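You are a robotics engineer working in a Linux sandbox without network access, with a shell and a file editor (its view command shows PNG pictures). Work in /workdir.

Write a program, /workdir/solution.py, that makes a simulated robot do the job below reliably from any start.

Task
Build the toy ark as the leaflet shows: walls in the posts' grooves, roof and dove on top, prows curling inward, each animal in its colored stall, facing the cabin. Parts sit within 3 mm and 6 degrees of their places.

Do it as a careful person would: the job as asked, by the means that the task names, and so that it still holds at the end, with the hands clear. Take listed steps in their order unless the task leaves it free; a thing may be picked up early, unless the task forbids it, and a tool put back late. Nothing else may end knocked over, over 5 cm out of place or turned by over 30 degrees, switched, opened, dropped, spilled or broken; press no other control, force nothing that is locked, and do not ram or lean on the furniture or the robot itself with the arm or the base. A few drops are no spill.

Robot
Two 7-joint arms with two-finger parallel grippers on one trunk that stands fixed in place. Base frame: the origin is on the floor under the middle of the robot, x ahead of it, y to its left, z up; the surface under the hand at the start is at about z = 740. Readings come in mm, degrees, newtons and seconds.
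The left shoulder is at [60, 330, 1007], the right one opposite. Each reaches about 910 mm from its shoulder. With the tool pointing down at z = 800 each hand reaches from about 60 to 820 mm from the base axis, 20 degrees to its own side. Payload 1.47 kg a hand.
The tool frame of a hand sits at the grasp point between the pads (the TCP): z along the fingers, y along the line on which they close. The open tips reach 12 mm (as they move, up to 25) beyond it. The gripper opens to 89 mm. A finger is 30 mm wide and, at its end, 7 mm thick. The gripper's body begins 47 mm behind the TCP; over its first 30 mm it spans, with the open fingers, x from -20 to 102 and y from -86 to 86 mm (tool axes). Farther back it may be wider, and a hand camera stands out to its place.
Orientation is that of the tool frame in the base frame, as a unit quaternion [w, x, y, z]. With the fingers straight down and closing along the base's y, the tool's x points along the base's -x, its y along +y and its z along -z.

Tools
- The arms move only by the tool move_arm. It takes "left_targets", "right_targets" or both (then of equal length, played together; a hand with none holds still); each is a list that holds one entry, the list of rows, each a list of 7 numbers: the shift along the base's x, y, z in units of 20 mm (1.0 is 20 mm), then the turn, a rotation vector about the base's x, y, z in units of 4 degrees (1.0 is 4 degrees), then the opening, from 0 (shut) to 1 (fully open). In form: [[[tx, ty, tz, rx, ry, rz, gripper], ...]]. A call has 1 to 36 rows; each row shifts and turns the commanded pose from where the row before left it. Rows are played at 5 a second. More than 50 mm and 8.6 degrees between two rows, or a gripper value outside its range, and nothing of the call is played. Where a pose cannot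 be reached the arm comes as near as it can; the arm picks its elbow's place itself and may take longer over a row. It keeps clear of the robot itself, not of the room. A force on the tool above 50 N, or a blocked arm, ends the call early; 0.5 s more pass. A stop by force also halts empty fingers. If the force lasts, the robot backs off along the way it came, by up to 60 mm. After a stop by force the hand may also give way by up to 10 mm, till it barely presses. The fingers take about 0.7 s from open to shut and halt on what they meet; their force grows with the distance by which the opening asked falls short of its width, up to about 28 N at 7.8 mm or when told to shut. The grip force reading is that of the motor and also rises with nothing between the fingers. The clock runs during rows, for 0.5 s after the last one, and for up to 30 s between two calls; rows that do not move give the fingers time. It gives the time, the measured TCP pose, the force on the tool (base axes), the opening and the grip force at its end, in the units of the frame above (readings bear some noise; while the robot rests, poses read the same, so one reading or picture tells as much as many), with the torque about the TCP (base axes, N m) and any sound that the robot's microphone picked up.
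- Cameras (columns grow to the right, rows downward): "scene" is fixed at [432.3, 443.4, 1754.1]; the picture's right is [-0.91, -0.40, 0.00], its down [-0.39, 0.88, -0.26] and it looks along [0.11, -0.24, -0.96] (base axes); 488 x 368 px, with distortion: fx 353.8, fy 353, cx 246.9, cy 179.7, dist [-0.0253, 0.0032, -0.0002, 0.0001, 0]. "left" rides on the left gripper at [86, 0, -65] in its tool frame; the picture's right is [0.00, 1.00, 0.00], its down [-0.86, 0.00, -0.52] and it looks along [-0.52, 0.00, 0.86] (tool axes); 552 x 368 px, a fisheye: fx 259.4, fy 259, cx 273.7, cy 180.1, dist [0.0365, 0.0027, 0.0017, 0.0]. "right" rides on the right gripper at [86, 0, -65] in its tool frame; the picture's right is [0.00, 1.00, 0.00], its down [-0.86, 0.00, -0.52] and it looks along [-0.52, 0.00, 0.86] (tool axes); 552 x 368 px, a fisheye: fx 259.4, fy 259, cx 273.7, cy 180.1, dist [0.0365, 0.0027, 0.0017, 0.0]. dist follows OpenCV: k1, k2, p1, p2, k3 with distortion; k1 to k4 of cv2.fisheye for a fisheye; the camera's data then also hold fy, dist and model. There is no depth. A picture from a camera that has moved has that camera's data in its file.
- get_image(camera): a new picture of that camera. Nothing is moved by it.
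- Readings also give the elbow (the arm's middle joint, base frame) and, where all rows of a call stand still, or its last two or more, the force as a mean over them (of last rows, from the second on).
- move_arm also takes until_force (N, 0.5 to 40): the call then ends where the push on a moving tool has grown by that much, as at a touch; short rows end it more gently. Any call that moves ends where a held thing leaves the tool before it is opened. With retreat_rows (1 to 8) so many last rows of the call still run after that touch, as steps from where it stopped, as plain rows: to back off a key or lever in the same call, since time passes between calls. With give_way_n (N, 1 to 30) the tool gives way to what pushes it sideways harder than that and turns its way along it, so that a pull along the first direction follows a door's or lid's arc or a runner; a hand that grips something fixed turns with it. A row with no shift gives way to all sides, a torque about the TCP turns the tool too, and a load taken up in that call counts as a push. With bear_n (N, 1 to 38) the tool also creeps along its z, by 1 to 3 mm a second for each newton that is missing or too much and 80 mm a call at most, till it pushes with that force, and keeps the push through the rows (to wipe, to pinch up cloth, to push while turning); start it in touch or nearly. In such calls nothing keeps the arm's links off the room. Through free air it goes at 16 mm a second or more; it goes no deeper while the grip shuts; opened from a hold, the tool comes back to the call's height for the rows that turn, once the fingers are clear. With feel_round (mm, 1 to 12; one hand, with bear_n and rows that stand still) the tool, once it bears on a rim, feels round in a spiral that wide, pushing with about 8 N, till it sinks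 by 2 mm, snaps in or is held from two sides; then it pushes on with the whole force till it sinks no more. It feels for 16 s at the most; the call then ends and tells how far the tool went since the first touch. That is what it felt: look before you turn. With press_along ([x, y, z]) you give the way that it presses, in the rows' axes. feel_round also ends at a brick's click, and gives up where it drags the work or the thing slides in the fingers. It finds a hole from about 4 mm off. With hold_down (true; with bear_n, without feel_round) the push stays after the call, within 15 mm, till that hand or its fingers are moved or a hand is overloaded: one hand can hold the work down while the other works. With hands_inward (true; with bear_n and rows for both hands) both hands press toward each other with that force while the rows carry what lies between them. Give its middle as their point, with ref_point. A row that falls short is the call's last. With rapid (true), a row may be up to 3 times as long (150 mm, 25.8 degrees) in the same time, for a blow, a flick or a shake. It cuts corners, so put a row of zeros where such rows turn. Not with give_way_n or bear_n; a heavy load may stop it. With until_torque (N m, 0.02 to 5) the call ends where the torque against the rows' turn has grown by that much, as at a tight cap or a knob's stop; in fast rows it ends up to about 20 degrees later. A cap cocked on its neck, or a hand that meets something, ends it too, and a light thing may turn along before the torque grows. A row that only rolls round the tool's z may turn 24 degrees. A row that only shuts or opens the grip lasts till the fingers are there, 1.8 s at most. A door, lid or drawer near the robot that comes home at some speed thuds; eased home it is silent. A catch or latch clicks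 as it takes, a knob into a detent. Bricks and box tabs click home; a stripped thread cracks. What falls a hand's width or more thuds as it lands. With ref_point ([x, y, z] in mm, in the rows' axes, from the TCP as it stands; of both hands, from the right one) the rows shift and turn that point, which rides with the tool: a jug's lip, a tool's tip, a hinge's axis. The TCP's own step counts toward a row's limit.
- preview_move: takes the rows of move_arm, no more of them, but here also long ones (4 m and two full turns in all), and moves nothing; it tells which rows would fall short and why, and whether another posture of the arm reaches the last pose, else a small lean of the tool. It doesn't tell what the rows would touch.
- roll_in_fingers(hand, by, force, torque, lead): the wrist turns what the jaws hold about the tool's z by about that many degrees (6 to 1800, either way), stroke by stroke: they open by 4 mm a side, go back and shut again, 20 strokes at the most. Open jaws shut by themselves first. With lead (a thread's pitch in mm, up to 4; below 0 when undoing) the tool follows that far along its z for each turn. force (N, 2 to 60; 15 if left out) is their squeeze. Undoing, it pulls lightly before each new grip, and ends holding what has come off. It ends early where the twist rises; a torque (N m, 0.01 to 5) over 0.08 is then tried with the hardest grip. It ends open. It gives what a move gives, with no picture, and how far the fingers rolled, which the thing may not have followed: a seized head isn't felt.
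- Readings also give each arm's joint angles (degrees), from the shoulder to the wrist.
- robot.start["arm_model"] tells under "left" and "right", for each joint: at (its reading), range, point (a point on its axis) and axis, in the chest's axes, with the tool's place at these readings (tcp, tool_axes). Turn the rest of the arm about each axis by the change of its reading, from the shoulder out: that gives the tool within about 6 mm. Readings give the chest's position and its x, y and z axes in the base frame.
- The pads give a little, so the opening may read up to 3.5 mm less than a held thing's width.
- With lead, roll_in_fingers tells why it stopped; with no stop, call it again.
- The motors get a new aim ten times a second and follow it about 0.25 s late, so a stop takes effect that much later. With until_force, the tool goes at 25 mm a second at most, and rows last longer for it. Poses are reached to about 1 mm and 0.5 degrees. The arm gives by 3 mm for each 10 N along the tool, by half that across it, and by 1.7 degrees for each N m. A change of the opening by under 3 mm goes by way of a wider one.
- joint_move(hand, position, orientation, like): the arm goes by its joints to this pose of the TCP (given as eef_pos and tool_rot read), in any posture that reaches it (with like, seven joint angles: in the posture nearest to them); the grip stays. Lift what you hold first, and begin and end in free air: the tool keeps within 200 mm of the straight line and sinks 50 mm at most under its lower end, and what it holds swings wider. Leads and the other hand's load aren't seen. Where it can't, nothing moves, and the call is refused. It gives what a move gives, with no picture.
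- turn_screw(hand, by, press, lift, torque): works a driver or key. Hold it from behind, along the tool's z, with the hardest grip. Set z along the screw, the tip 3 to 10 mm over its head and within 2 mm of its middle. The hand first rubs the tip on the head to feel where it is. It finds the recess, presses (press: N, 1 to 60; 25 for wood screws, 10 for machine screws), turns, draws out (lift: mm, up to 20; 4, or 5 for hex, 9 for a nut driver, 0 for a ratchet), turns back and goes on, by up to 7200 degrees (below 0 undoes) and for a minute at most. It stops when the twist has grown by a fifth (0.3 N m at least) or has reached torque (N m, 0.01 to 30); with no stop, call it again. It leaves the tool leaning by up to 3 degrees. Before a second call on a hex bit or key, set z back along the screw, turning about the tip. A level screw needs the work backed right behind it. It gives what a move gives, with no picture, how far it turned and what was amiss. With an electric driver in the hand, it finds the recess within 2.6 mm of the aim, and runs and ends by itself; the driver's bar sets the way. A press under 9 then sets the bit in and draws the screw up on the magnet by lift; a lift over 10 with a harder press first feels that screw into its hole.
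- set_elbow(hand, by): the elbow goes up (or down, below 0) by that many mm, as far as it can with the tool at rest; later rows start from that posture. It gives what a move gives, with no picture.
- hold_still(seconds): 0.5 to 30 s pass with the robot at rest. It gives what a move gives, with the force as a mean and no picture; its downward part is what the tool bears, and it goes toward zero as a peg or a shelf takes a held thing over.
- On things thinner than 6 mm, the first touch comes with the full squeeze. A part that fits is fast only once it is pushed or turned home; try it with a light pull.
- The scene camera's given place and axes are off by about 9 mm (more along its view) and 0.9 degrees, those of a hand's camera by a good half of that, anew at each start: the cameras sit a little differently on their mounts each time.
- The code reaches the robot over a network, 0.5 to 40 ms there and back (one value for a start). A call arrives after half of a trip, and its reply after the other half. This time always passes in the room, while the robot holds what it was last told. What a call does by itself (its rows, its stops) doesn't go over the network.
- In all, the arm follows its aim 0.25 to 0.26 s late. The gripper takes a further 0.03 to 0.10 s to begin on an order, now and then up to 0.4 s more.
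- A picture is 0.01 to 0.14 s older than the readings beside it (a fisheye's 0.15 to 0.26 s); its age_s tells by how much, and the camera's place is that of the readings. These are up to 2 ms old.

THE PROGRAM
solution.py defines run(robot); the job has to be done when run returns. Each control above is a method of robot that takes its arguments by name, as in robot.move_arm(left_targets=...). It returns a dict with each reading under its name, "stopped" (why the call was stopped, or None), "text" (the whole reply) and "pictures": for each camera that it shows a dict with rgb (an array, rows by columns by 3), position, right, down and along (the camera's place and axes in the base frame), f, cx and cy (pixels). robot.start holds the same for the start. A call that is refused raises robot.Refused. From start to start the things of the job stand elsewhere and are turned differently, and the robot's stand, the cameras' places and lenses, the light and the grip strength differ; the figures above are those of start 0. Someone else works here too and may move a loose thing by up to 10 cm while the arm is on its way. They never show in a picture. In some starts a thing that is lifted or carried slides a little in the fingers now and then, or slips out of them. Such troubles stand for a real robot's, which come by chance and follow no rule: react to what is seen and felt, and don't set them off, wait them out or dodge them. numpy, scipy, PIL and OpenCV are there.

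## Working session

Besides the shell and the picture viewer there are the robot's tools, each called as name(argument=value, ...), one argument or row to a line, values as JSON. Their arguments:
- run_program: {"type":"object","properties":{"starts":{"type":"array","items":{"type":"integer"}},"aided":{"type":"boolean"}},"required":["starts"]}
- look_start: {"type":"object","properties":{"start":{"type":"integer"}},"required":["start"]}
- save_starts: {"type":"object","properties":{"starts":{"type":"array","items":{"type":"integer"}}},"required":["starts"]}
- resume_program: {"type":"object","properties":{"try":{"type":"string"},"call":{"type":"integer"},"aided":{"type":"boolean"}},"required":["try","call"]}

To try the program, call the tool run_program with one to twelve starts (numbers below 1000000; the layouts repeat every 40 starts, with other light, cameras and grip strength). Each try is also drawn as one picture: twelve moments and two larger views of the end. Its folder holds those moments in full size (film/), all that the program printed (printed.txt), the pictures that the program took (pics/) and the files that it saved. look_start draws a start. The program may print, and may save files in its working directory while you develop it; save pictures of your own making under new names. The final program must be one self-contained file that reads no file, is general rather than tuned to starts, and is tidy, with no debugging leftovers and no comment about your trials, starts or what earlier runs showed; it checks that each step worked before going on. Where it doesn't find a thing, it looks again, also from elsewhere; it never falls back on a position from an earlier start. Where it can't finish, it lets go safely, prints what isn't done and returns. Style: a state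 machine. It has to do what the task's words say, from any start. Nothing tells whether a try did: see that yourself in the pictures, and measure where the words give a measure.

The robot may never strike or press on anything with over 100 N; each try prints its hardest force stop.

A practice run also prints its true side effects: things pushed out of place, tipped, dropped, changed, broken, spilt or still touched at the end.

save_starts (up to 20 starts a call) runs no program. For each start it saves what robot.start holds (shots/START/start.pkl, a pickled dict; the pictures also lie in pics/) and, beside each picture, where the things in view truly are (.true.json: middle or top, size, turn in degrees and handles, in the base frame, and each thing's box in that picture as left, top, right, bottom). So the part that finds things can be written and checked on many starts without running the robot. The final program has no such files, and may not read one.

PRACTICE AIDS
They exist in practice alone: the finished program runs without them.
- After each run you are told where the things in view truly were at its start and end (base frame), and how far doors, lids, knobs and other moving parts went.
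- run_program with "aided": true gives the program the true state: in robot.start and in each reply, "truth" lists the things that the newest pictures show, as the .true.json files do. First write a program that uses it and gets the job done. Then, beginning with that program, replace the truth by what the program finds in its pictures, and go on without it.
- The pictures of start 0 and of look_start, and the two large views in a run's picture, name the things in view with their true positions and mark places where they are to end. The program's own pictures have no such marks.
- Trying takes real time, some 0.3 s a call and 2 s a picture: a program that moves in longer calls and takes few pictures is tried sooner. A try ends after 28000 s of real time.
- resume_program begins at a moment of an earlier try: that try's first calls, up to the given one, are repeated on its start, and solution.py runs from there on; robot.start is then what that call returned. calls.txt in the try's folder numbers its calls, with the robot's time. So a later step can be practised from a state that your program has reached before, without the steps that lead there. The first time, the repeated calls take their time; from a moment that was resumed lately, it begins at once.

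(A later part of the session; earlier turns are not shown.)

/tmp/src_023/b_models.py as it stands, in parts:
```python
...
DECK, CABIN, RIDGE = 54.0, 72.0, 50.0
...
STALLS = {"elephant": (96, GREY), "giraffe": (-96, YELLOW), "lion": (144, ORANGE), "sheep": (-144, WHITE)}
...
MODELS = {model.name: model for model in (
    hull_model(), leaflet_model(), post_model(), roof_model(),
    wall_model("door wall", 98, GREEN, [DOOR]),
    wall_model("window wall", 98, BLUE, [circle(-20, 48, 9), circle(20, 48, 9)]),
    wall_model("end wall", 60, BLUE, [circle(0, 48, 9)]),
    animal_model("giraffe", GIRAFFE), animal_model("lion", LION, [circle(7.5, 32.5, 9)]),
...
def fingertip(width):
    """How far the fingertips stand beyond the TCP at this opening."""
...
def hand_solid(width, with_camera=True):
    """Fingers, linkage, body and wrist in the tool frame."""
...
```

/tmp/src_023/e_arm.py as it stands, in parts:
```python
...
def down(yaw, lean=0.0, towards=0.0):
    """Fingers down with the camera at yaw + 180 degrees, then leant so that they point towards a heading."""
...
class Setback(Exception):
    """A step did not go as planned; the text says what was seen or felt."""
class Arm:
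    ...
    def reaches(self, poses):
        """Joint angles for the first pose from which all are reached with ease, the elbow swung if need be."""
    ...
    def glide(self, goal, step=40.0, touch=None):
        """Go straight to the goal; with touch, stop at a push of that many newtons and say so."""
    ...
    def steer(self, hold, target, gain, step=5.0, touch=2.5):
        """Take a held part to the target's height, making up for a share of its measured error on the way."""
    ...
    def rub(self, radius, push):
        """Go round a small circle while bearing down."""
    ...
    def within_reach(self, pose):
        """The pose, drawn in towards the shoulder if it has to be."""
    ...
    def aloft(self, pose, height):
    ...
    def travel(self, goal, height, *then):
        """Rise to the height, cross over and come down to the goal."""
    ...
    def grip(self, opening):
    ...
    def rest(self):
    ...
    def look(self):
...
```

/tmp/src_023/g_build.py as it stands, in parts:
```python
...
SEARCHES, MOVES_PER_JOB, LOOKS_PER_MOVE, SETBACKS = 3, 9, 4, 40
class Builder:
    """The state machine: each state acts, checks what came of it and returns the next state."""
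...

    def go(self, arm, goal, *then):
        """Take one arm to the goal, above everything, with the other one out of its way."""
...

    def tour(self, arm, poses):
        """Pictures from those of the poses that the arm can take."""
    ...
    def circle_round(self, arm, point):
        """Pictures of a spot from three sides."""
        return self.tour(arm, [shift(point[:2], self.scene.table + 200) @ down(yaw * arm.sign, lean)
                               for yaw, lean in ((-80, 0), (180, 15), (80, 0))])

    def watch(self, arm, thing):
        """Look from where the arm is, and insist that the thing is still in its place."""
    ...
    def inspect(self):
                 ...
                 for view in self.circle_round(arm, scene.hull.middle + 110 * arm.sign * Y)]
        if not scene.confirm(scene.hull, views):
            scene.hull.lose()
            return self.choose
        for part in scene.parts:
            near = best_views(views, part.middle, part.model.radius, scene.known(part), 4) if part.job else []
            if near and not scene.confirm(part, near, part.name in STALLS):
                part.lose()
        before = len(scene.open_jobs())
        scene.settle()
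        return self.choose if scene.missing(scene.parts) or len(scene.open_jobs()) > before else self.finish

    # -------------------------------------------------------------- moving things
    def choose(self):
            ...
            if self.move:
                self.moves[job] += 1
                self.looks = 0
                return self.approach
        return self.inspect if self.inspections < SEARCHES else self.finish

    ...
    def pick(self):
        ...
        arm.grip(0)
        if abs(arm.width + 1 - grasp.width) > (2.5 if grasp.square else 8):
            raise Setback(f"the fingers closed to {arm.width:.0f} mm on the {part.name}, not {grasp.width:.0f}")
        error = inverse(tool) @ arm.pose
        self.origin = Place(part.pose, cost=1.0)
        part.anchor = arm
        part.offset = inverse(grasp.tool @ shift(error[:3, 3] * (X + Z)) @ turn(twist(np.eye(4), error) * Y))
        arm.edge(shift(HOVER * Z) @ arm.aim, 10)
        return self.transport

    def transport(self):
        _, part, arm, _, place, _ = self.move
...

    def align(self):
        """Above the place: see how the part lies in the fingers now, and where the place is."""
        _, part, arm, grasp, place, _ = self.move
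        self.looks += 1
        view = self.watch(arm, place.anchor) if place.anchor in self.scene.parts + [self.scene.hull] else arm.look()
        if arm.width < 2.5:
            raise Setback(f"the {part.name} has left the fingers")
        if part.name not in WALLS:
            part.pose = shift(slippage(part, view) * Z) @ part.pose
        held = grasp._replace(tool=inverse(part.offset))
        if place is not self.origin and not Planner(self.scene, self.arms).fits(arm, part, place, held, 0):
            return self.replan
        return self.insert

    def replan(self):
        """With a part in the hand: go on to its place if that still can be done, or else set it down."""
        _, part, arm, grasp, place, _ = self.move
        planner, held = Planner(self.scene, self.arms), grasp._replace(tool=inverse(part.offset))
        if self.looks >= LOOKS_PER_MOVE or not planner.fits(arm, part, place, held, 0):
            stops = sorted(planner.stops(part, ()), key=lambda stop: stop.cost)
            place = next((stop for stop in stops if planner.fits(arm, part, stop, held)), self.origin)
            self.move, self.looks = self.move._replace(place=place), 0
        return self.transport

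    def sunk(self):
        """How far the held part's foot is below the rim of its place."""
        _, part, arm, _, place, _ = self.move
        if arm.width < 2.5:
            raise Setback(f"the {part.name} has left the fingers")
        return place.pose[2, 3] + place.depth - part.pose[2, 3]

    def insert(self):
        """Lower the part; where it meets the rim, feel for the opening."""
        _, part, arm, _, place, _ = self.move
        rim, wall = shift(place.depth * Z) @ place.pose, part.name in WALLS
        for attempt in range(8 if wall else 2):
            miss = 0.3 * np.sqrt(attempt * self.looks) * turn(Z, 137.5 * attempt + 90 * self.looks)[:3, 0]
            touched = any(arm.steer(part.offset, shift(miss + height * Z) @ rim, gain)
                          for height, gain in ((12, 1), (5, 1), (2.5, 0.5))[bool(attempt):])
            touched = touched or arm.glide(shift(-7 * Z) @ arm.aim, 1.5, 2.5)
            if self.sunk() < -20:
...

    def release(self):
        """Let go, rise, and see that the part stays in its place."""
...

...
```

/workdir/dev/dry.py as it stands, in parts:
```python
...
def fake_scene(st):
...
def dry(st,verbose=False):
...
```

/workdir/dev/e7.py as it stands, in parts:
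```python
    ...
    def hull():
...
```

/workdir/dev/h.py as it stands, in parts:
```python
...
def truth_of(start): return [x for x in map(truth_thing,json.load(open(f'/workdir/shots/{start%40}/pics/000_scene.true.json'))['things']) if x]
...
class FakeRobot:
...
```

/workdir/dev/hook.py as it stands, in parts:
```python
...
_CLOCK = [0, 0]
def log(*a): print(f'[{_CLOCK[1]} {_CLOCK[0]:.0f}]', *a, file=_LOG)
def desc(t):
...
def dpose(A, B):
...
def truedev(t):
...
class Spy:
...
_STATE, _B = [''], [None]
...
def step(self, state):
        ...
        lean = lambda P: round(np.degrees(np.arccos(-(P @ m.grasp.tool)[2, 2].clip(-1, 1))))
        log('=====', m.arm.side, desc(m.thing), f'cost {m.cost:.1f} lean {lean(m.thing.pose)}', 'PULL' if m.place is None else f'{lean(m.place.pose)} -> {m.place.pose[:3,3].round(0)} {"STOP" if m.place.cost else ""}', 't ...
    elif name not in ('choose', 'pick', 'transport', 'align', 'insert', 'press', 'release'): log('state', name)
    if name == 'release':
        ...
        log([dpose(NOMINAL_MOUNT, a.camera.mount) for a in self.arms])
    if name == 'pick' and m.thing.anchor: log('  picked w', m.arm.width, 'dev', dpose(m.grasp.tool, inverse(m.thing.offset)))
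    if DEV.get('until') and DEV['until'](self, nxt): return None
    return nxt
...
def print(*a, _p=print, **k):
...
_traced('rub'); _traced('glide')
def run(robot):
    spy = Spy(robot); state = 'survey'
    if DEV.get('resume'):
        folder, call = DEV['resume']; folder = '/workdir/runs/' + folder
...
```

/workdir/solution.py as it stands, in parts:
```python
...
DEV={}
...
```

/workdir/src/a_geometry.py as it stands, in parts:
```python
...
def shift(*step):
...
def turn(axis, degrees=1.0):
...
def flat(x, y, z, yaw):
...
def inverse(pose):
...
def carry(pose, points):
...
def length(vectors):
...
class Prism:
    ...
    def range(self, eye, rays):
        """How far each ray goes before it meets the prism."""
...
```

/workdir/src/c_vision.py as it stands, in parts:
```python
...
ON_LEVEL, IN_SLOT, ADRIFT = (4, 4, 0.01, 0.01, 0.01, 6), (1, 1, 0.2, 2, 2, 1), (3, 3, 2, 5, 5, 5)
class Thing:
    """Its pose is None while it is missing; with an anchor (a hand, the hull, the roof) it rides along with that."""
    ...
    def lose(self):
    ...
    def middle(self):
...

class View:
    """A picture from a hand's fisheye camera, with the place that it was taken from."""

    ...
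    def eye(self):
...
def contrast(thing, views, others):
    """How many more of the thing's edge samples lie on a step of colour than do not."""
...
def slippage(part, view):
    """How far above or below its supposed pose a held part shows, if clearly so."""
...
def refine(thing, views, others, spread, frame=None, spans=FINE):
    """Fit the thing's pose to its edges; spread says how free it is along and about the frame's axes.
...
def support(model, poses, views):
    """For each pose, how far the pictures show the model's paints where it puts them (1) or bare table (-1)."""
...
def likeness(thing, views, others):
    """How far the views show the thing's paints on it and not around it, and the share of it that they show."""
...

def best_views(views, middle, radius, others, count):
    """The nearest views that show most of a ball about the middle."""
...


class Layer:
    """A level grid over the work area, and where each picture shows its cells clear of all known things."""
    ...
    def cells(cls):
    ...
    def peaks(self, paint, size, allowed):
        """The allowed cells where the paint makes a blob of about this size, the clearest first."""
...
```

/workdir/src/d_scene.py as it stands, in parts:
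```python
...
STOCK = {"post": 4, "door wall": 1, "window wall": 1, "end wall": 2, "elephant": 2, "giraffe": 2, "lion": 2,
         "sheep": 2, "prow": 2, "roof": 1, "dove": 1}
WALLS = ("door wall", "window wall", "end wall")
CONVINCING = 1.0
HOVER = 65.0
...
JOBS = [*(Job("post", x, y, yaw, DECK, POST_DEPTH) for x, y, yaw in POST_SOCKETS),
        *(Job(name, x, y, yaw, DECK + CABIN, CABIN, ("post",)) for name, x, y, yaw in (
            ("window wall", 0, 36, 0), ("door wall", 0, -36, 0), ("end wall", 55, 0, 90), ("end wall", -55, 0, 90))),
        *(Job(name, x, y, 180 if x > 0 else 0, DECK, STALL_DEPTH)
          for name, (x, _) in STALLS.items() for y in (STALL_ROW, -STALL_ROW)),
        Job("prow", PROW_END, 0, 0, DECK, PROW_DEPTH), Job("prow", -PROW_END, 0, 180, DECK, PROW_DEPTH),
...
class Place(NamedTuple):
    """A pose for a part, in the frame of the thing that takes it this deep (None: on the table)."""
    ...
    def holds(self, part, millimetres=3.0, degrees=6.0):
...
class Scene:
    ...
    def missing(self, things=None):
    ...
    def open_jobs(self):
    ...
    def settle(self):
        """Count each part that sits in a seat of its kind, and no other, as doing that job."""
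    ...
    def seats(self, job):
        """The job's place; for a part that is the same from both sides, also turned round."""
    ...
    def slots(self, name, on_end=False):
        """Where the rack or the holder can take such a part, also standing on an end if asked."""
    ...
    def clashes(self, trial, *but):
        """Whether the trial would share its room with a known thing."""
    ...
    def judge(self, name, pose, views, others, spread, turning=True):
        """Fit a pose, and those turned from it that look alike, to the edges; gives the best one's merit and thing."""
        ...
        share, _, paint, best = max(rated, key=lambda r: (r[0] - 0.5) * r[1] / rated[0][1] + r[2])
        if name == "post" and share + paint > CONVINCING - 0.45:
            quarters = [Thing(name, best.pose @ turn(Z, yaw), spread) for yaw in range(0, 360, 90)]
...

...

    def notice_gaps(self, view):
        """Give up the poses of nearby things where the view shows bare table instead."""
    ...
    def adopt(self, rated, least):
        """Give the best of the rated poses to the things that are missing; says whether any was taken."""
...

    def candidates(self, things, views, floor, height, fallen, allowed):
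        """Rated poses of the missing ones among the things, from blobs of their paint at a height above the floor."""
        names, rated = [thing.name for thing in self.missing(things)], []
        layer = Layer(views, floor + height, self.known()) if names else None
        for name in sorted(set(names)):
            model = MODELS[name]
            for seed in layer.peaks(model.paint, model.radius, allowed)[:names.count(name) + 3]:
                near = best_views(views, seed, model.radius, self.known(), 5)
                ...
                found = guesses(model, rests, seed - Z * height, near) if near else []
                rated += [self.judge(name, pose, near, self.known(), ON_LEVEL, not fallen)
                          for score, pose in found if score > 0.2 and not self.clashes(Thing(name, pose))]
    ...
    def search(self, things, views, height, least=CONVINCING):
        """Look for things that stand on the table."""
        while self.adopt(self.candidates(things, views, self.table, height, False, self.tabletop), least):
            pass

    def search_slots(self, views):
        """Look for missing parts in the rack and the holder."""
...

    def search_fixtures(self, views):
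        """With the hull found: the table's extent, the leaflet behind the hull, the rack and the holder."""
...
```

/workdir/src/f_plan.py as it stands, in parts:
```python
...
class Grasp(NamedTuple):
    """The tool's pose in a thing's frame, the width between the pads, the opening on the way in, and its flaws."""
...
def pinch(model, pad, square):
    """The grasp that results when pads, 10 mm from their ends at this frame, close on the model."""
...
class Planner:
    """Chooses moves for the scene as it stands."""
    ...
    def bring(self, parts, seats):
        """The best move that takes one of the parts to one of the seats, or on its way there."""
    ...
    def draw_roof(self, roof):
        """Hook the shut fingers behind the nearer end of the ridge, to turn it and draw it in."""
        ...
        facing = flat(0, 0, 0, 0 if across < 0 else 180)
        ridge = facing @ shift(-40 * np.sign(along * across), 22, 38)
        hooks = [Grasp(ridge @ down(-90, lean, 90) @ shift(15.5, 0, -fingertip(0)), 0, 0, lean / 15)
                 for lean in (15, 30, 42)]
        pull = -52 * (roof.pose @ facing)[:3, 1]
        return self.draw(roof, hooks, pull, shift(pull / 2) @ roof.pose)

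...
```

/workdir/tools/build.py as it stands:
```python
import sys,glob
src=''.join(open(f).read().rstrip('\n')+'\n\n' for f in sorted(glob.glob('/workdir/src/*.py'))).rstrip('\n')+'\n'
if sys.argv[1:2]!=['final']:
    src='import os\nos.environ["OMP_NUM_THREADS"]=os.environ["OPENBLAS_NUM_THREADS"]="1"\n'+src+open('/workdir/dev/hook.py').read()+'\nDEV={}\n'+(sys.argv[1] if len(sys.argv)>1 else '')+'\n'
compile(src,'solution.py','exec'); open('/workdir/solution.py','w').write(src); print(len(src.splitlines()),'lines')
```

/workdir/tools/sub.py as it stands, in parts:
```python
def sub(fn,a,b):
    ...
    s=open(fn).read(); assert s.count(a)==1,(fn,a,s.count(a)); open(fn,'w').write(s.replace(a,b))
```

```bash
cd /workdir && cat /tmp/o1; cat > /tmp/e5.py <<'E'
exec(open('/workdir/tools/sub.py').read())
# ---- vision
sub('c','''def best_views(''','''def tumble(model, pose, views, spread, climbers=12):
    """Shake a pose, by the spread along and about the axes, towards the best support; gives pairs, the best first."""
    random, poses, spread = np.random.default_rng(0), pose[None], np.array(spread, float)
    for count, size in [(1600, spread)] + [(40, np.minimum(spread, 30) * 0.7 ** power) for power in range(2, 8)]:
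        tried, steps = np.repeat(poses, count, 0), random.normal(size=(len(poses) * count, 6)) * size
        steps[::count] = 0
        middles = tried[:, :3, :3] @ model.middle + tried[:, :3, 3] + steps[:, :3]
        tried[:, :3, :3] = Rotation.from_rotvec(steps[:, 3:], True).as_matrix() @ tried[:, :3, :3]
        tried[:, :3, 3] = middles - tried[:, :3, :3] @ model.middle
        scores = support(model, tried, views)
        best = np.argsort(-scores)[:climbers] if len(poses) == 1 else \\
            scores.reshape(-1, count).argmax(1) + count * np.arange(climbers)
        poses = tried[best]
    return sorted(zip(scores[best], poses), key=lambda guess: -guess[0])


def distinct(model, found, count):
    """The first few of the rated poses that differ from one another."""
    kept = []
    for _, pose in found:
        if all(length(carry(pose - other, model.corners)).max() > 8 for other in kept):
            kept.append(pose)
    return kept[:count]


def best_fit(name, poses, views, others, spread):
    """Fit each pose to the edges; gives the share of edges found for the best one, and that one."""
    trials = [Thing(name, pose, spread) for pose in poses]
    fits = [refine(trial, views, others, spread, shift(trial.middle)) for trial in trials]
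    best = np.argmax([(share - 0.5) * count for share, count in fits])
    return fits[best][0], trials[best]


def best_views(''')
sub('c','''class View:
''','''class Body(NamedTuple):
    """Something that only hides other things."""
    model: Solid
    pose: np.ndarray


class View:
''')
# ---- scene
s=open('/workdir/src/d_scene.py').read()
a=s.index('        if name == "post" and share'); b=s.index('    def notice_gaps')
s=s[:a]+'''        if name == "post" and turning and share + paint > CONVINCING - 0.45:
            ends = [np.eye(4), shift(2 * model.middle) @ turn(X, 180)][:1 + (best.pose[2, 2] < 0.9)]
            ways = [Thing(name, best.pose @ end @ turn(Z, yaw), spread) for end in ends for yaw in range(0, 360, 90)]
            best = max(ways, key=lambda trial: contrast(trial, views, others))
            share, _ = refine(best, views, others, spread)
        return share + paint, best

    def confirm(self, thing, views):
        """Whether the views leave the thing near its pose, which they then improve."""
        others = self.known(thing)
        if likeness(thing, views, others)[1] < min(0.2, (35 / thing.model.radius) ** 2):
            return True
        merit, trial = self.judge(thing.name, thing.pose, views, others, thing.play, False)
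        if merit > CONVINCING - 0.3:
            thing.pose = trial.pose
        return merit > CONVINCING - 0.3

    def examine(self, part, views):
        """See whether a part that was seated is still there, and whether it is raised, tipped or turned round."""
        others, pose = self.known(part), part.pose
        near = best_views(views, part.middle, part.model.radius, others, 4)
        if not near or likeness(part, near, others)[1] < 0.2:
            return
        tips = [(0, 0, 0)] if part.name in ("post", *WALLS) else [(0, 0, 0), 9 * Y, -9 * Y, 12 * X, -12 * X]
        poses = [pose] + [pose @ shift(3 * Z) @ turn(tip) for tip in tips] + [pose @ turn(Z, 180)] * (part.name in STALLS)
        share, best = best_fit(part.name, poses, near, others, ADRIFT)
        if share < 0.47 or share + likeness(best, near, others)[0] < CONVINCING - 0.3:
            part.lose()
        elif not Place(pose).holds(best):
            part.pose, part.play = best.pose, ADRIFT

'''+s[b:]
s=s.replace('''rated += [self.judge(name, pose, near, self.known(), ON_LEVEL, not fallen)''','''rated += [self.judge(name, pose, near, self.known(), ON_LEVEL)''')
a=s.index('    def search_slots'); b=s.index('    def search_fixtures')
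s=s[:a]+'''    def slot_candidates(self, views):
        """Rated poses of the missing parts in the rack and the holder."""
        rated = []
        for name in sorted({part.name for part in self.missing(self.parts)}):
            for _, pose in self.slots(name):
                near = best_views(views, carry(pose, MODELS[name].middle), 20, self.known(), 6)
                if near and not self.clashes(Thing(name, pose)):
                    merit, trial = self.judge(name, pose, near, self.known(), IN_SLOT, False)
                    rated.append((merit + 0.2, trial))
        return rated

    def tumbled_candidates(self, part, views):
        """Rated poses of a part that may lean on or lie on top of other things, about where it was last seen."""
        model, known, found = part.model, self.known(), []
        allowed = (length(Layer.cells() - part.last_seen[:2]) < 180).reshape(Layer.SHAPE)
        for height in (12, 38, DECK + 12, DECK + 45):
            layer = Layer(views, self.table + height, [other for other in known if other in self.parts])
            for seed in layer.peaks(model.paint, model.radius, allowed)[:3]:
                near = best_views(views, seed, model.radius, known, 4)
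                found += tumble(model, shift(seed - model.middle), near, (7, 7, 9, 120, 120, 120)) if len(near) > 1 else []
        found = [guess for guess in sorted(found, key=lambda guess: -guess[0])
                 if guess[0] > 0.3 and not self.clashes(Thing(part.name, guess[1]))]
        return [self.judge(part.name, pose, near, known, ADRIFT) for pose in distinct(model, found, 8)
                if (near := best_views(views, carry(pose, model.middle), model.radius, known, 5))]

    def search_parts(self, views):
        """Look for the missing parts in the slots, standing on the table, lying on it, and lying anyhow."""
        while self.adopt(self.slot_candidates(views), CONVINCING + 0.3):
            pass
        standing = [part for part in self.parts if part.name not in WALLS]
        while self.missing(self.parts):
            rated = self.slot_candidates(views) + self.candidates(standing, views, 28)
            if self.adopt(rated, CONVINCING + 0.25):
                continue
            rated += self.candidates(self.parts, views, 8, fallen=True)
            for part in self.missing(self.parts):
                if part.last_seen is not None:
                    rated += [(merit - 0.08, trial) for merit, trial in self.tumbled_candidates(part, views)]
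            if not self.adopt(rated, CONVINCING):
                break

'''+s[b:]
s=s.replace('''    def candidates(self, things, views, floor, height, fallen, allowed):
        """Rated poses of the missing ones among the things, from blobs of their paint at a height above the floor."""''','''    def candidates(self, things, views, height, fallen=False):
        """Rated poses of the missing ones among the things, from blobs of their paint at a height above the table."""''')
s=s.replace("Layer(views, floor + height, self.known())","Layer(views, self.table + height, self.known())")
s=s.replace("layer.peaks(model.paint, model.radius, allowed)[:names.count(name) + 3]","layer.peaks(model.paint, model.radius, self.tabletop)[:names.count(name) + 3]")
s=s.replace("self.candidates(things, views, self.table, height, False, self.tabletop)","self.candidates(things, views, height)")
open('/workdir/src/d_scene.py','w').write(s)
# ---- builder
sub('g','''        if not scene.confirm(scene.hull, views):
            scene.hull.lose()
            return self.choose
        for part in scene.parts:
            near = best_views(views, part.middle, part.model.radius, scene.known(part), 4) if part.job else []
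            if near and not scene.confirm(part, near, part.name in STALLS):
                part.lose()
        before = len(scene.open_jobs())
        scene.settle()
        return self.choose if scene.missing(scene.parts) or len(scene.open_jobs()) > before else self.finish
''','''        if not scene.confirm(scene.hull, views):
            scene.hull.lose()
            return self.choose
        before = scene.open_jobs()
        for part in scene.known():
            if part.job:
                scene.examine(part, views)
        scene.settle()
        return self.finish if scene.open_jobs() == before else self.choose
''')
sub('g','''                self.moves[job] += 1
''','''                self.moves[job] += 1
                self.move.thing.moves += 1
''')
sub('g','''        if abs(arm.width + 1 - grasp.width) > (2.5 if grasp.square else 8):
            raise Setback(''','''        if abs(arm.width + 1 - grasp.width) > (2.5 if grasp.square else 8):
            part.lose()
            raise Setback(''')
sub('g','''        part.anchor = arm
''','''        part.anchor, part.job = arm, None
''')
sub('g','''        return self.transport

    def transport(self):''','''        return self.transport if grasp.square else self.measure

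    def measure(self):
        """Show the held part to the other hand's camera, from three sides, to see how it lies in the fingers."""
        _, part, arm, grasp, _, _ = self.move
        other, towards, views = self.arms[arm is self.arms[0]], 65 * arm.sign, []
        shows = [shift(480, 70 * arm.sign, self.scene.top() + 130) @ down(towards + (90 + roll) * arm.sign)
                 for roll in (-45, 0, 45)]
        self.go(arm, *shows)
        viewpoint = shift(carry(shows[1] @ part.offset, part.model.middle)) @ down(towards + 180, 70, towards)
        viewpoint = viewpoint @ shift(-30, 0, -95 - part.model.radius)
        other.travel(viewpoint @ shift(-70 * Z), self.scene.top() + 70, viewpoint)
        other.glide(viewpoint)
        for show in shows:
            arm.glide(show)
            arm.rest()
            views.append(other.look())
            views[-1].tool = inverse(arm.pose) @ other.pose
        other.glide(viewpoint @ shift(-70 * Z))
        self.insist_on_hold()
        part.offset = fit_in_hand(part, views, arm.width, grasp.square)
        return self.replan

    def transport(self):''')
s=open('/workdir/src/g_build.py').read()
a=s.index('    def align(self):'); b=s.index('    def release(self):')
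s=s[:a]+'''    def align(self):
        """Above the place: see where it is now, and whether the part has slid in the fingers."""
        _, part, arm, _, place, _ = self.move
        self.looks += 1
        view = self.watch(arm, place.anchor) if place.anchor in self.scene.parts + [self.scene.hull] else arm.look()
        self.insist_on_hold()
        if self.looks == 1 and self.move.grasp.square and part.name not in WALLS and slippage(part, view):
            return self.measure
        return self.insert if self.suits(place) else self.replan

    def replan(self):
        """With a part in the hand: go on to its place if that still can be done, or else set it down."""
        _, part, _, _, place, _ = self.move
        if self.looks >= LOOKS_PER_MOVE or not self.suits(place):
            stops = sorted(Planner(self.scene, self.arms).stops(part, lying=True), key=lambda stop: (
                stop.cost + 10 * (stop.pose[2, 2] < 0.9)))
            place = next((stop for stop in stops if self.suits(stop, 1.5)), self.origin)
            self.move, self.looks = self.move._replace(place=place), 1
        return self.transport

    def sunk(self):
        """How far the held part's foot is below the rim of its place."""
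        _, part, _, _, place, _ = self.move
        self.insist_on_hold()
        return place.pose[2, 3] + place.depth - part.pose[2, 3]

    def insert(self):
        """Lower the part; where it meets the rim, feel for the opening."""
        _, part, arm, _, place, _ = self.move
        rim, wall = shift(place.depth * Z) @ place.pose, part.name in WALLS
        for attempt in range(8 if wall else min(self.looks, 2)):
            miss = 0.3 * np.sqrt(attempt * self.looks) * turn(Z, 137.5 * attempt + 90 * self.looks)[:3, 0]
            touched = any(arm.steer(part.offset, shift(miss + height * Z) @ rim, gain)
                          for height, gain in ((12, 1), (5, 1), (2.5, 0.5))[bool(attempt):])
            touched = touched or arm.glide(shift(-7 * Z) @ arm.aim, 1.5, 2.5)
            if not place.depth and touched and (self.sunk() > -2 or self.looks > 2):
                return self.release
            if self.sunk() < -0.9 - 0.6 * self.looks:
                break
            for radius in () if wall or not place.depth else (1.0, 1.6, 2.2):
                if self.sunk() < 2.5:
                    arm.rub(radius, 2.5)
            if self.sunk() > 2.5:
                return self.press
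            arm.glide(shift(6 * Z) @ arm.aim)
        return self.withdraw

    def press(self):
        """Take the part down till it bears, ease it on if that is short of its seat, and check the depth."""
        _, part, arm, _, place, _ = self.move
        for radius in (0.6, 1.2, 0):
            bears = (arm.glide(shift(min(self.sunk() - place.depth - 2, -2) * Z) @ arm.aim, 3, 2.5) or
                     arm.glide(shift(-6 * Z) @ arm.aim, 2, 2.5))
            short = place.depth - self.sunk()
            if short < 1.3:
                break
            if radius:
                arm.rub(radius, 5)
        leeway = 1 + 0.6 * self.looks
        seated = bears and -1 - leeway < short < (18 if part.name in WALLS and place.depth > 18 else leeway)
        return self.release if seated else self.withdraw

    def withdraw(self):
        _, part, arm, _, place, _ = self.move
        arm.glide(shift((place.rise - place.depth + self.sunk()) * Z) @ arm.aim)
        if self.looks >= LOOKS_PER_MOVE:
            raise Setback(f"the {part.name} does not go into its place")
        return self.measure

'''+s[b:]
s=s.replace('''    def go(self, arm, goal''','''    def insist_on_hold(self):
        if self.move.arm.width < 2.5:
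            raise Setback(f"the {self.move.thing.name} has left the fingers")

    def suits(self, place, room=0.0):
        """Whether the held part, as it lies in the fingers, can be taken to the place."""
        _, part, arm, grasp, _, _ = self.move
        return place is self.origin or (
            (place.pose @ inverse(part.offset))[2, 2] < -0.45 and
            Planner(self.scene, self.arms).fits(arm, part, place, grasp._replace(tool=inverse(part.offset)), room))

    def go(self, arm, goal''')
s=s.replace('''        """Pictures of a spot from three sides."""
        return self.tour(arm, [shift(point[:2], self.scene.table + 200) @ down(yaw * arm.sign, lean)
                               for yaw, lean in ((-80, 0), (180, 15), (80, 0))])''','''        """Pictures of a spot from all sides."""
        return self.tour(arm, [shift(point[:2], self.scene.table + 170) @ down(yaw * arm.sign, lean) @ shift(out * X)
                               for yaw, lean, out in ((-80, 0, 15), (180, 15, 0), (80, 0, 15), (10, 0, 15))])''')
open('/workdir/src/g_build.py','w').write(s)
sub('c','''def best_views(''','''def fit_in_hand(part, views, width, square):
    """The pose of a held part in the tool frame, from views that are given in that frame."""
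    loose = 0.01 if square else 1
    found = tumble(part.model, part.offset, views, (8, loose, 10, 6 * loose, 16, 6 * loose))
    share, best = best_fit(part.name, [part.offset, *distinct(part.model, found, 4)], views,
                           [Body(hand_solid(round(width)), np.eye(4))], (4, 0.4 + loose, 4, 0.2 + 4 * loose, 6, 0.2 + 4 * loose))
    return best.pose if share > 0.45 else part.offset


def best_views(''')
E
python /tmp/e5.py; cat > /tmp/g2.py <<'E'
exec(open('/workdir/dev/h.py').read())
for st in (0,9,22,31):
  arms=[Arm(FakeRobot(st),s) for s in('left','right')]
  for top in (840,945):
    for arm in arms:
        other, towards = arms[arm is arms[0]], 65 * arm.sign
        shows = [shift(480, 70 * arm.sign, top + 130) @ down(towards + (90 + roll) * arm.sign) for roll in (-45, 0, 45)]
        r=lambda j: j and np.round(j).tolist()
        out=[r(arm.reaches(shows)),[r(arm.reaches([s]))[6] for s in shows]]
        for rad in (29,90):
            vp = shift(shows[1][:3,3]-35*Z) @ down(towards + 180, 70, towards)@ shift(-30, 0, -95 - rad)
            out.append(r(other.reaches([vp@shift(-70*Z),vp])))
        print(st,top,arm.side,out)
E
python /tmp/g2.py
```

```text
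1 hull 681>666,-45 n=44 206s | post r4 [704.  84.]: >posL0/0(8)@lie >posR36/54(13) >eleR0/0(6) draw-hr14 posR12/12(2) | post r4 [ 662. -157.]: >posR0/0(8)@lie posL12/12(2) | post r4 [648. -59.]: >posR0/0(8)@lie posL0/0(1) | post r4 [625. -31.]: >posL0/0(10)@lie posR54/36(8) winL24/24(3) dooL12/12(1) endL24/24(4) endL0/0(1) | elephant r5 [ 677. -204.]: eleR0/0(1) | elephant r2 [ 638. -144.]: >eleR11/11(11)ROUGH@lie >eleL37/54(15)ROUGH eleR0/0(1) | giraffe r2 [ 636. -205.]: >girR11/11(9)ROUGH@lie girL12/12(2) | giraffe r1 [ 649. -216.]: >girR1/1(9)ROUGH@lie >girL37/54(18)ROUGH girL12/12(2) | lion r1 [ 624. -162.]: >lioR10/10(9)ROUGH@lie lioR0/0(1) | lion r4 [712.  81.]: >lioL36/53(15)ROUGH@lie >lioR38/54(17)ROUGH lioR0/0(1) | sheep r2 [656.  90.]: >sheL10/10(10)ROUGH@lie sheL0/0(1) | sheep r2 [621. 114.]: >sheL10/10(8)ROUGH@lie >sheL56/36(16)ROUGH sheL0/0(1) | prow r3 [715.  33.]: >girL12/12(7) >proL27/55(14)@slot girL12/12(2) proR0/0(1) | prow r1 [ 717. -170.]: >lioR0/0(8) >proR12/12(12)ROUGH@lie lioR0/0(1) proR54/36(18)ROUGH rooR12/12(3) | dove r5 [608.  71.]: >dovL49/45(19)ROUGH@lie dovL45/45(14)ROUGH
0 840 left [None, [-38.0, 7.0, 52.0], [16.0, -29.0, 0.0, 163.0, 104.0, 47.0, -132.0], [1.0, -42.0, 0.0, 169.0, 88.0, 58.0, -122.0]]
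0 840 right [None, [-38.0, 7.0, 52.0], [16.0, -29.0, 0.0, 163.0, 104.0, 47.0, -132.0], [1.0, -42.0, 0.0, 169.0, 88.0, 58.0, -122.0]]
0 945 left [None, [-38.0, 7.0, 52.0], [17.0, -42.0, 0.0, 158.0, 87.0, 45.0, -106.0], [-0.0, -52.0, 0.0, 160.0, 77.0, 61.0, -100.0]]
0 945 right [None, [-38.0, 7.0, 52.0], [17.0, -42.0, 0.0, 158.0, 87.0, 45.0, -106.0], [-0.0, -52.0, 0.0, 160.0, 77.0, 61.0, -100.0]]
9 840 left [None, [-38.0, 7.0, 52.0], [16.0, -29.0, 0.0, 163.0, 104.0, 47.0, -132.0], [1.0, -42.0, 0.0, 169.0, 88.0, 58.0, -122.0]]
9 840 right [None, [-38.0, 7.0, 52.0], [16.0, -29.0, 0.0, 163.0, 104.0, 47.0, -132.0], [1.0, -42.0, 0.0, 169.0, 88.0, 58.0, -122.0]]
9 945 left [None, [-38.0, 7.0, 52.0], [17.0, -42.0, 0.0, 158.0, 87.0, 45.0, -106.0], [-0.0, -52.0, 0.0, 160.0, 77.0, 61.0, -100.0]]
9 945 right [None, [-38.0, 7.0, 52.0], [17.0, -42.0, 0.0, 158.0, 87.0, 45.0, -106.0], [-0.0, -52.0, 0.0, 160.0, 77.0, 61.0, -100.0]]
22 840 left [None, [-38.0, 7.0, 52.0], [16.0, -29.0, 0.0, 163.0, 104.0, 47.0, -132.0], [1.0, -42.0, 0.0, 169.0, 88.0, 58.0, -122.0]]
22 840 right [None, [-38.0, 7.0, 52.0], [16.0, -29.0, 0.0, 163.0, 104.0, 47.0, -132.0], [1.0, -42.0, 0.0, 169.0, 88.0, 58.0, -122.0]]
22 945 left [None, [-38.0, 7.0, 52.0], [17.0, -42.0, 0.0, 157.0, 87.0, 45.0, -106.0], [-0.0, -52.0, 0.0, 160.0, 77.0, 61.0, -100.0]]
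22 945 right [None, [-38.0, 7.0, 52.0], [17.0, -42.0, 0.0, 157.0, 87.0, 45.0, -106.0], [-0.0, -52.0, 0.0, 160.0, 77.0, 61.0, -100.0]]
31 840 left [None, [-38.0, 7.0, 52.0], [16.0, -29.0, 0.0, 163.0, 104.0, 47.0, -132.0], [1.0, -42.0, 0.0, 169.0, 88.0, 58.0, -122.0]]
31 840 right [None, [-38.0, 7.0, 52.0], [15.0, -29.0, 0.0, 163.0, 104.0, 47.0, -132.0], [1.0, -42.0, 0.0, 169.0, 88.0, 58.0, -122.0]]
31 945 left [None, [-38.0, 7.0, 52.0], [17.0, -42.0, 0.0, 157.0, 87.0, 45.0, -106.0], [-0.0, -52.0, 0.0, 160.0, 77.0, 61.0, -100.0]]
31 945 right [None, [-38.0, 7.0, 52.0], [16.0, -42.0, 0.0, 157.0, 87.0, 45.0, -106.0], [-0.0, -52.0, 0.0, 160.0, 77.0, 61.0, -100.0]]
```

```bash
cd /workdir && sed -i 's/65 \* arm.sign/80 * arm.sign/; s/shift(480, 70/shift(510, 80/; s/for st in (0,9,22,31)/for st in (0,)/' /tmp/g2.py && python /tmp/g2.py && python - <<'E'
exec(open('/workdir/tools/sub.py').read())
sub('g','65 * arm.sign, []','80 * arm.sign, []')
sub('g','shift(480, 70 * arm.sign,','shift(510, 80 * arm.sign,')
sub('g','self.go(arm, *shows)','self.go(arm, shows[0], shows[1])')
E
```

```text
0 840 left [None, [-26.0, 19.0, 64.0], [3.0, -4.0, 0.0, 140.0, 85.0, 67.0, -133.0], [-7.0, -8.0, 0.0, 141.0, 77.0, 74.0, -131.0]]
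0 840 right [None, [-26.0, 19.0, 64.0], [3.0, -4.0, 0.0, 140.0, 85.0, 67.0, -133.0], [-7.0, -8.0, 0.0, 141.0, 77.0, 74.0, -131.0]]
0 945 left [None, [-26.0, 19.0, 64.0], [3.0, -14.0, 0.0, 135.0, 78.0, 69.0, -117.0], [-8.0, -17.0, 0.0, 135.0, 73.0, 79.0, -115.0]]
0 945 right [None, [-26.0, 19.0, 64.0], [3.0, -14.0, 0.0, 135.0, 79.0, 69.0, -117.0], [-8.0, -17.0, 0.0, 135.0, 73.0, 79.0, -115.0]]
```

```bash
cd /workdir && cat > /tmp/r1.py <<'E'
__name__='x'
exec(open('/workdir/dev/dry.py').read())
D=[]
for st in range(40):
    for t in truth_of(st):
        if t.name=='roof': D.append(length(t.middle[:2]-[60,-330]))
print(np.sort(D).round())
S=fake_scene(9); arms=[Arm(FakeRobot(9),s) for s in('left','right')]
S.hull.pose=shift(-20,0,0)@S.hull.pose
roof=[p for p in S.parts if p.name=='roof'][0]
for p in S.parts:
    if p is not roof: p.pose=None
for x in (820,850,880,910,940,970):
    row=[]
    for yaw in range(0,180,15):
        roof.pose=flat(x,-300,740,yaw); P=Planner(S,arms)
        m=P.bring([roof],S.seats(JOBS[-2])) or P.draw_roof(roof)
        row.append('  - ' if m is None else ('H' if m.pull is not None else 'g' if not m.place.cost else 's')+('' if m.grasp.square else '!')+'%2.0f '%np.degrees(np.arccos(-(roof.pose@m.grasp.tool)[2,2].clip(-1,1))))
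    print(x-60,''.join(row),flush=True)
E
python /tmp/r1.py
```

```text
[490. 636. 646. 656. 662. 670. 675. 675. 688. 691. 694. 695. 696. 698. 702. 704. 707. 708. 713. 714. 723. 726. 729. 732. 738. 744. 745. 746. 749. 751. 752. 771. 774.
 786. 791. 810. 814. 819. 823. 867.]
760 g12 g12 g12 g12 g24 H30 H30 H30 g24 g24 g12 g12 
790 g12 g24 g24 g24 g36 H30 H30 H30 g45 g36 g24 g24 
820 g24 g24 g36 g36 H42 H42 H42 H42 H42 g36 g36 g24 
850 g36 g36 g36 g54 H42 H42   - H42 H42 g54 g36 g36 
880 g36 g36 g54   -   -   -   -   -   -   - g45 g36 
910 g45 g54   -   -   -   -   -   -   -   -   - g54 
```

```bash
cd /workdir && python - <<'E'
exec(open('/workdir/tools/sub.py').read())
sub('f','''        ridge = facing @ shift(-40 * np.sign(along * across), 22, 38)
        hooks = [Grasp(ridge @ down(-90, lean, 90) @ shift(15.5, 0, -fingertip(0)), 0, 0, lean / 15)
                 for lean in (15, 30, 42)]
        pull = -52 * (roof.pose @ facing)[:3, 1]
''','''        hooks = [Grasp(facing @ shift(-end * np.sign(along * across), behind, 38) @ down(-90, lean, 90) @
                       shift(15.5, 0, -fingertip(0)), 0, 0, lean / 15)
                 for end, behind, lean in ((40, 22, 15), (40, 22, 30), (40, 22, 42), (56, 22, 44), (56, 28, 55), (56, 34, 63))]
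        pull = -55 * (roof.pose @ facing)[:3, 1]
''')
E
python /tmp/r1.py | tail -6
```

```text
760 g12 g12 g12 g12 g24 H30 H30 H30 g24 g24 g12 g12 
790 g12 g24 g24 g24 g36 H30 H30 H30 g45 g36 g24 g24 
820 g24 g24 g36 g36 H42 H42 H42 H42 H42 g36 g36 g24 
850 g36 g36 g36 g54 H42 H42 H55 H42 H42 g54 g36 g36 
880 g36 g36 g54   -   -   -   -   -   -   - g45 g36 
910 g45 g54   -   -   -   -   -   -   -   -   - g54 
```

```bash
cd /workdir && python - <<'E'
exec(open('/workdir/tools/sub.py').read())
h='/workdir/dev/hook.py'
sub(h,'''def run(robot):
    spy = Spy(robot); state = 'survey'
''','''def truetilt(t): return f"{truedev(t)} mine tilt {np.degrees(np.arccos(t.pose[2,2].clip(-1,1))):.0f}" if t.pose is not None else ''
_fit = fit_in_hand
def fit_in_hand(part, views, width, square):
    old = part.offset; t = time.process_time(); new = part.offset = _fit(part, views, width, square)
    log('  measured', dpose(old, new), 'vs injected', dpose(_TRUE[0], new) if _TRUE[0] is not None else '', truetilt(part), f'cpu {time.process_time()-t:.1f}'); return new
_examine, _adopt = Scene.examine, Scene.adopt
def examine(self, part, views):
    p = part.pose; _examine(self, part, views)
    if part.pose is None or not np.allclose(p, part.pose): log('  EXAMINE', desc(part), truetilt(part))
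def adopt(self, rated, least):
    miss = self.missing(); r = _adopt(self, rated, least)
    if _STATE[0] == 'search':
        for t in miss:
            if t.pose is not None: log('  FOUND', desc(t), f'{max(m for m, x in rated if x.pose is t.pose):.2f}', t.play == ADRIFT, truetilt(t))
    return r
Scene.examine, Scene.adopt = examine, adopt
_TRUE, _DONE, _RNG = [None], set(), np.random.default_rng(int(time.time()) + os.getpid())
_pick, _transport, _open = Builder.pick, Builder.transport, Scene.open_jobs
def pick(self):
    m = self.move; _TRUE[0] = None
    if m.thing.name in DEV.get('slide', ()) and m.thing not in _DONE and m.grasp.square and not m.place.cost:
        P = Planner(self.scene, self.arms); pad = shift(0, 0, fingertip(m.grasp.width) - 10)
        for _ in range(40):
            tool = shift(_RNG.uniform(2, 14) * Z) @ m.thing.pose @ m.grasp.tool @ pad @ turn(Y, _RNG.uniform(-25, 25) * _RNG.choice([.2, 1])) @ inverse(pad)
            g = m.grasp._replace(tool=inverse(m.thing.pose) @ tool); q = pinch(m.thing.model, g.tool @ pad, True)
            if q and P.fits(m.arm, m.thing, Place(m.thing.pose), g):
                _DONE.add(m.thing); self.move = m._replace(grasp=g); m.arm.glide(shift(HOVER * Z) @ tool); nxt = _pick(self); self.move = m
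                _TRUE[0] = m.thing.offset; m.thing.offset = inverse(m.grasp.tool); log('  INJECT slide', dpose(m.thing.offset, _TRUE[0])); return nxt
    return _pick(self)
def transport(self):
    m = self.move
    if m.thing.name in DEV.get('drop', ()) and m.thing not in _DONE and not m.place.cost:
        _DONE.add(m.thing); a = m.arm; end = m.place.pose @ inverse(m.thing.offset); t = _RNG.uniform(*DEV.get('along', (0, 1)))
        goal = shift((end - a.aim)[:3, 3] * t * [1, 1, 0]) @ a.aim; goal[2, 3] = self.scene.top() + 35 + length(carry(m.thing.offset, m.thing.model.corners)).max()
        goal = a.within_reach(goal @ turn(X, _RNG.choice([-1, 1]) * _RNG.uniform(5, 20)) @ turn(Y, _RNG.uniform(-10, 10)))
        a.glide(a.aloft(a.aim, goal[2, 3])); a.glide(goal); a.grip(60); a.grip(0); log('  INJECT drop at', m.thing.middle.round(), t); raise Setback('dev drop')
    return _transport(self)
Builder.pick, Builder.transport = pick, transport
Scene.open_jobs = lambda s: [j for j in _open(s) if j.name in DEV.get('only', STOCK)]
def run(robot):
    spy = Spy(robot); state = 'survey'; DEV.update(DEV.get('starts', {}).get(int(os.getcwd().split('start')[-1]), {}))
''')
sub(h,"elif name not in ('choose', 'pick', 'transport', 'align', 'insert', 'press', 'release')","elif name not in ('choose', 'pick', 'transport', 'align', 'insert', 'press', 'release', 'replan')")
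sub(h,"""{"STOP" if m.place.cost else ""}', 'tool'""","""{"STOP" if m.place.cost else ""} {"" if m.grasp.square else "ROUGH"} up {m.place.pose[2,:3].round(1)}', 'tool'""")
sub(h,"""    if name == 'pick' and m.thing.anchor: log('  picked w', m.arm.width,""","""    if name == 'pick' and m.thing.anchor: log('  picked w', m.arm.width, 'of', round(m.grasp.width, 1),""")
E
cat > /tmp/cfg.py <<'E'
DEV['until']=lambda b,n: _CLOCK[0]>900
_A=tuple(STALLS)
DEV['starts']={0:dict(only=('post',),drop=('post',)),2:dict(only=('post',*WALLS),slide=('post',*WALLS)),
 6:dict(only=('post',*WALLS),drop=WALLS),8:dict(only=('post','end wall'),drop=('end wall',),slide=('post',)),
 24:dict(only=_A,drop=_A,along=(0,.6)),36:dict(only=_A,drop=_A,along=(.7,1)),1:dict(only=('sheep','lion','prow'),drop=('sheep','prow')),
 5:dict(only=('prow','giraffe'),drop=('prow','giraffe')),25:dict(only=(*_A,'prow'),slide=(*_A,'prow')),
 31:dict(only=('post','prow'),drop=('post',),along=(.7,1),slide=('prow',)),39:dict(only=('dove','roof','post'),slide=('roof','dove')),22:dict(only=('dove','roof','post'))}
E
python tools/build.py "$(cat /tmp/cfg.py)"; python /tmp/t8.py 0 22 2>&1 | tail -3
```

```text
2053 lines
0 0.94 22 missing [] ['post 1.4 1'] hul0.76 lea0.39
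22 0.95 27 missing [] [] hul1.05 lea0.61
MB 239
```

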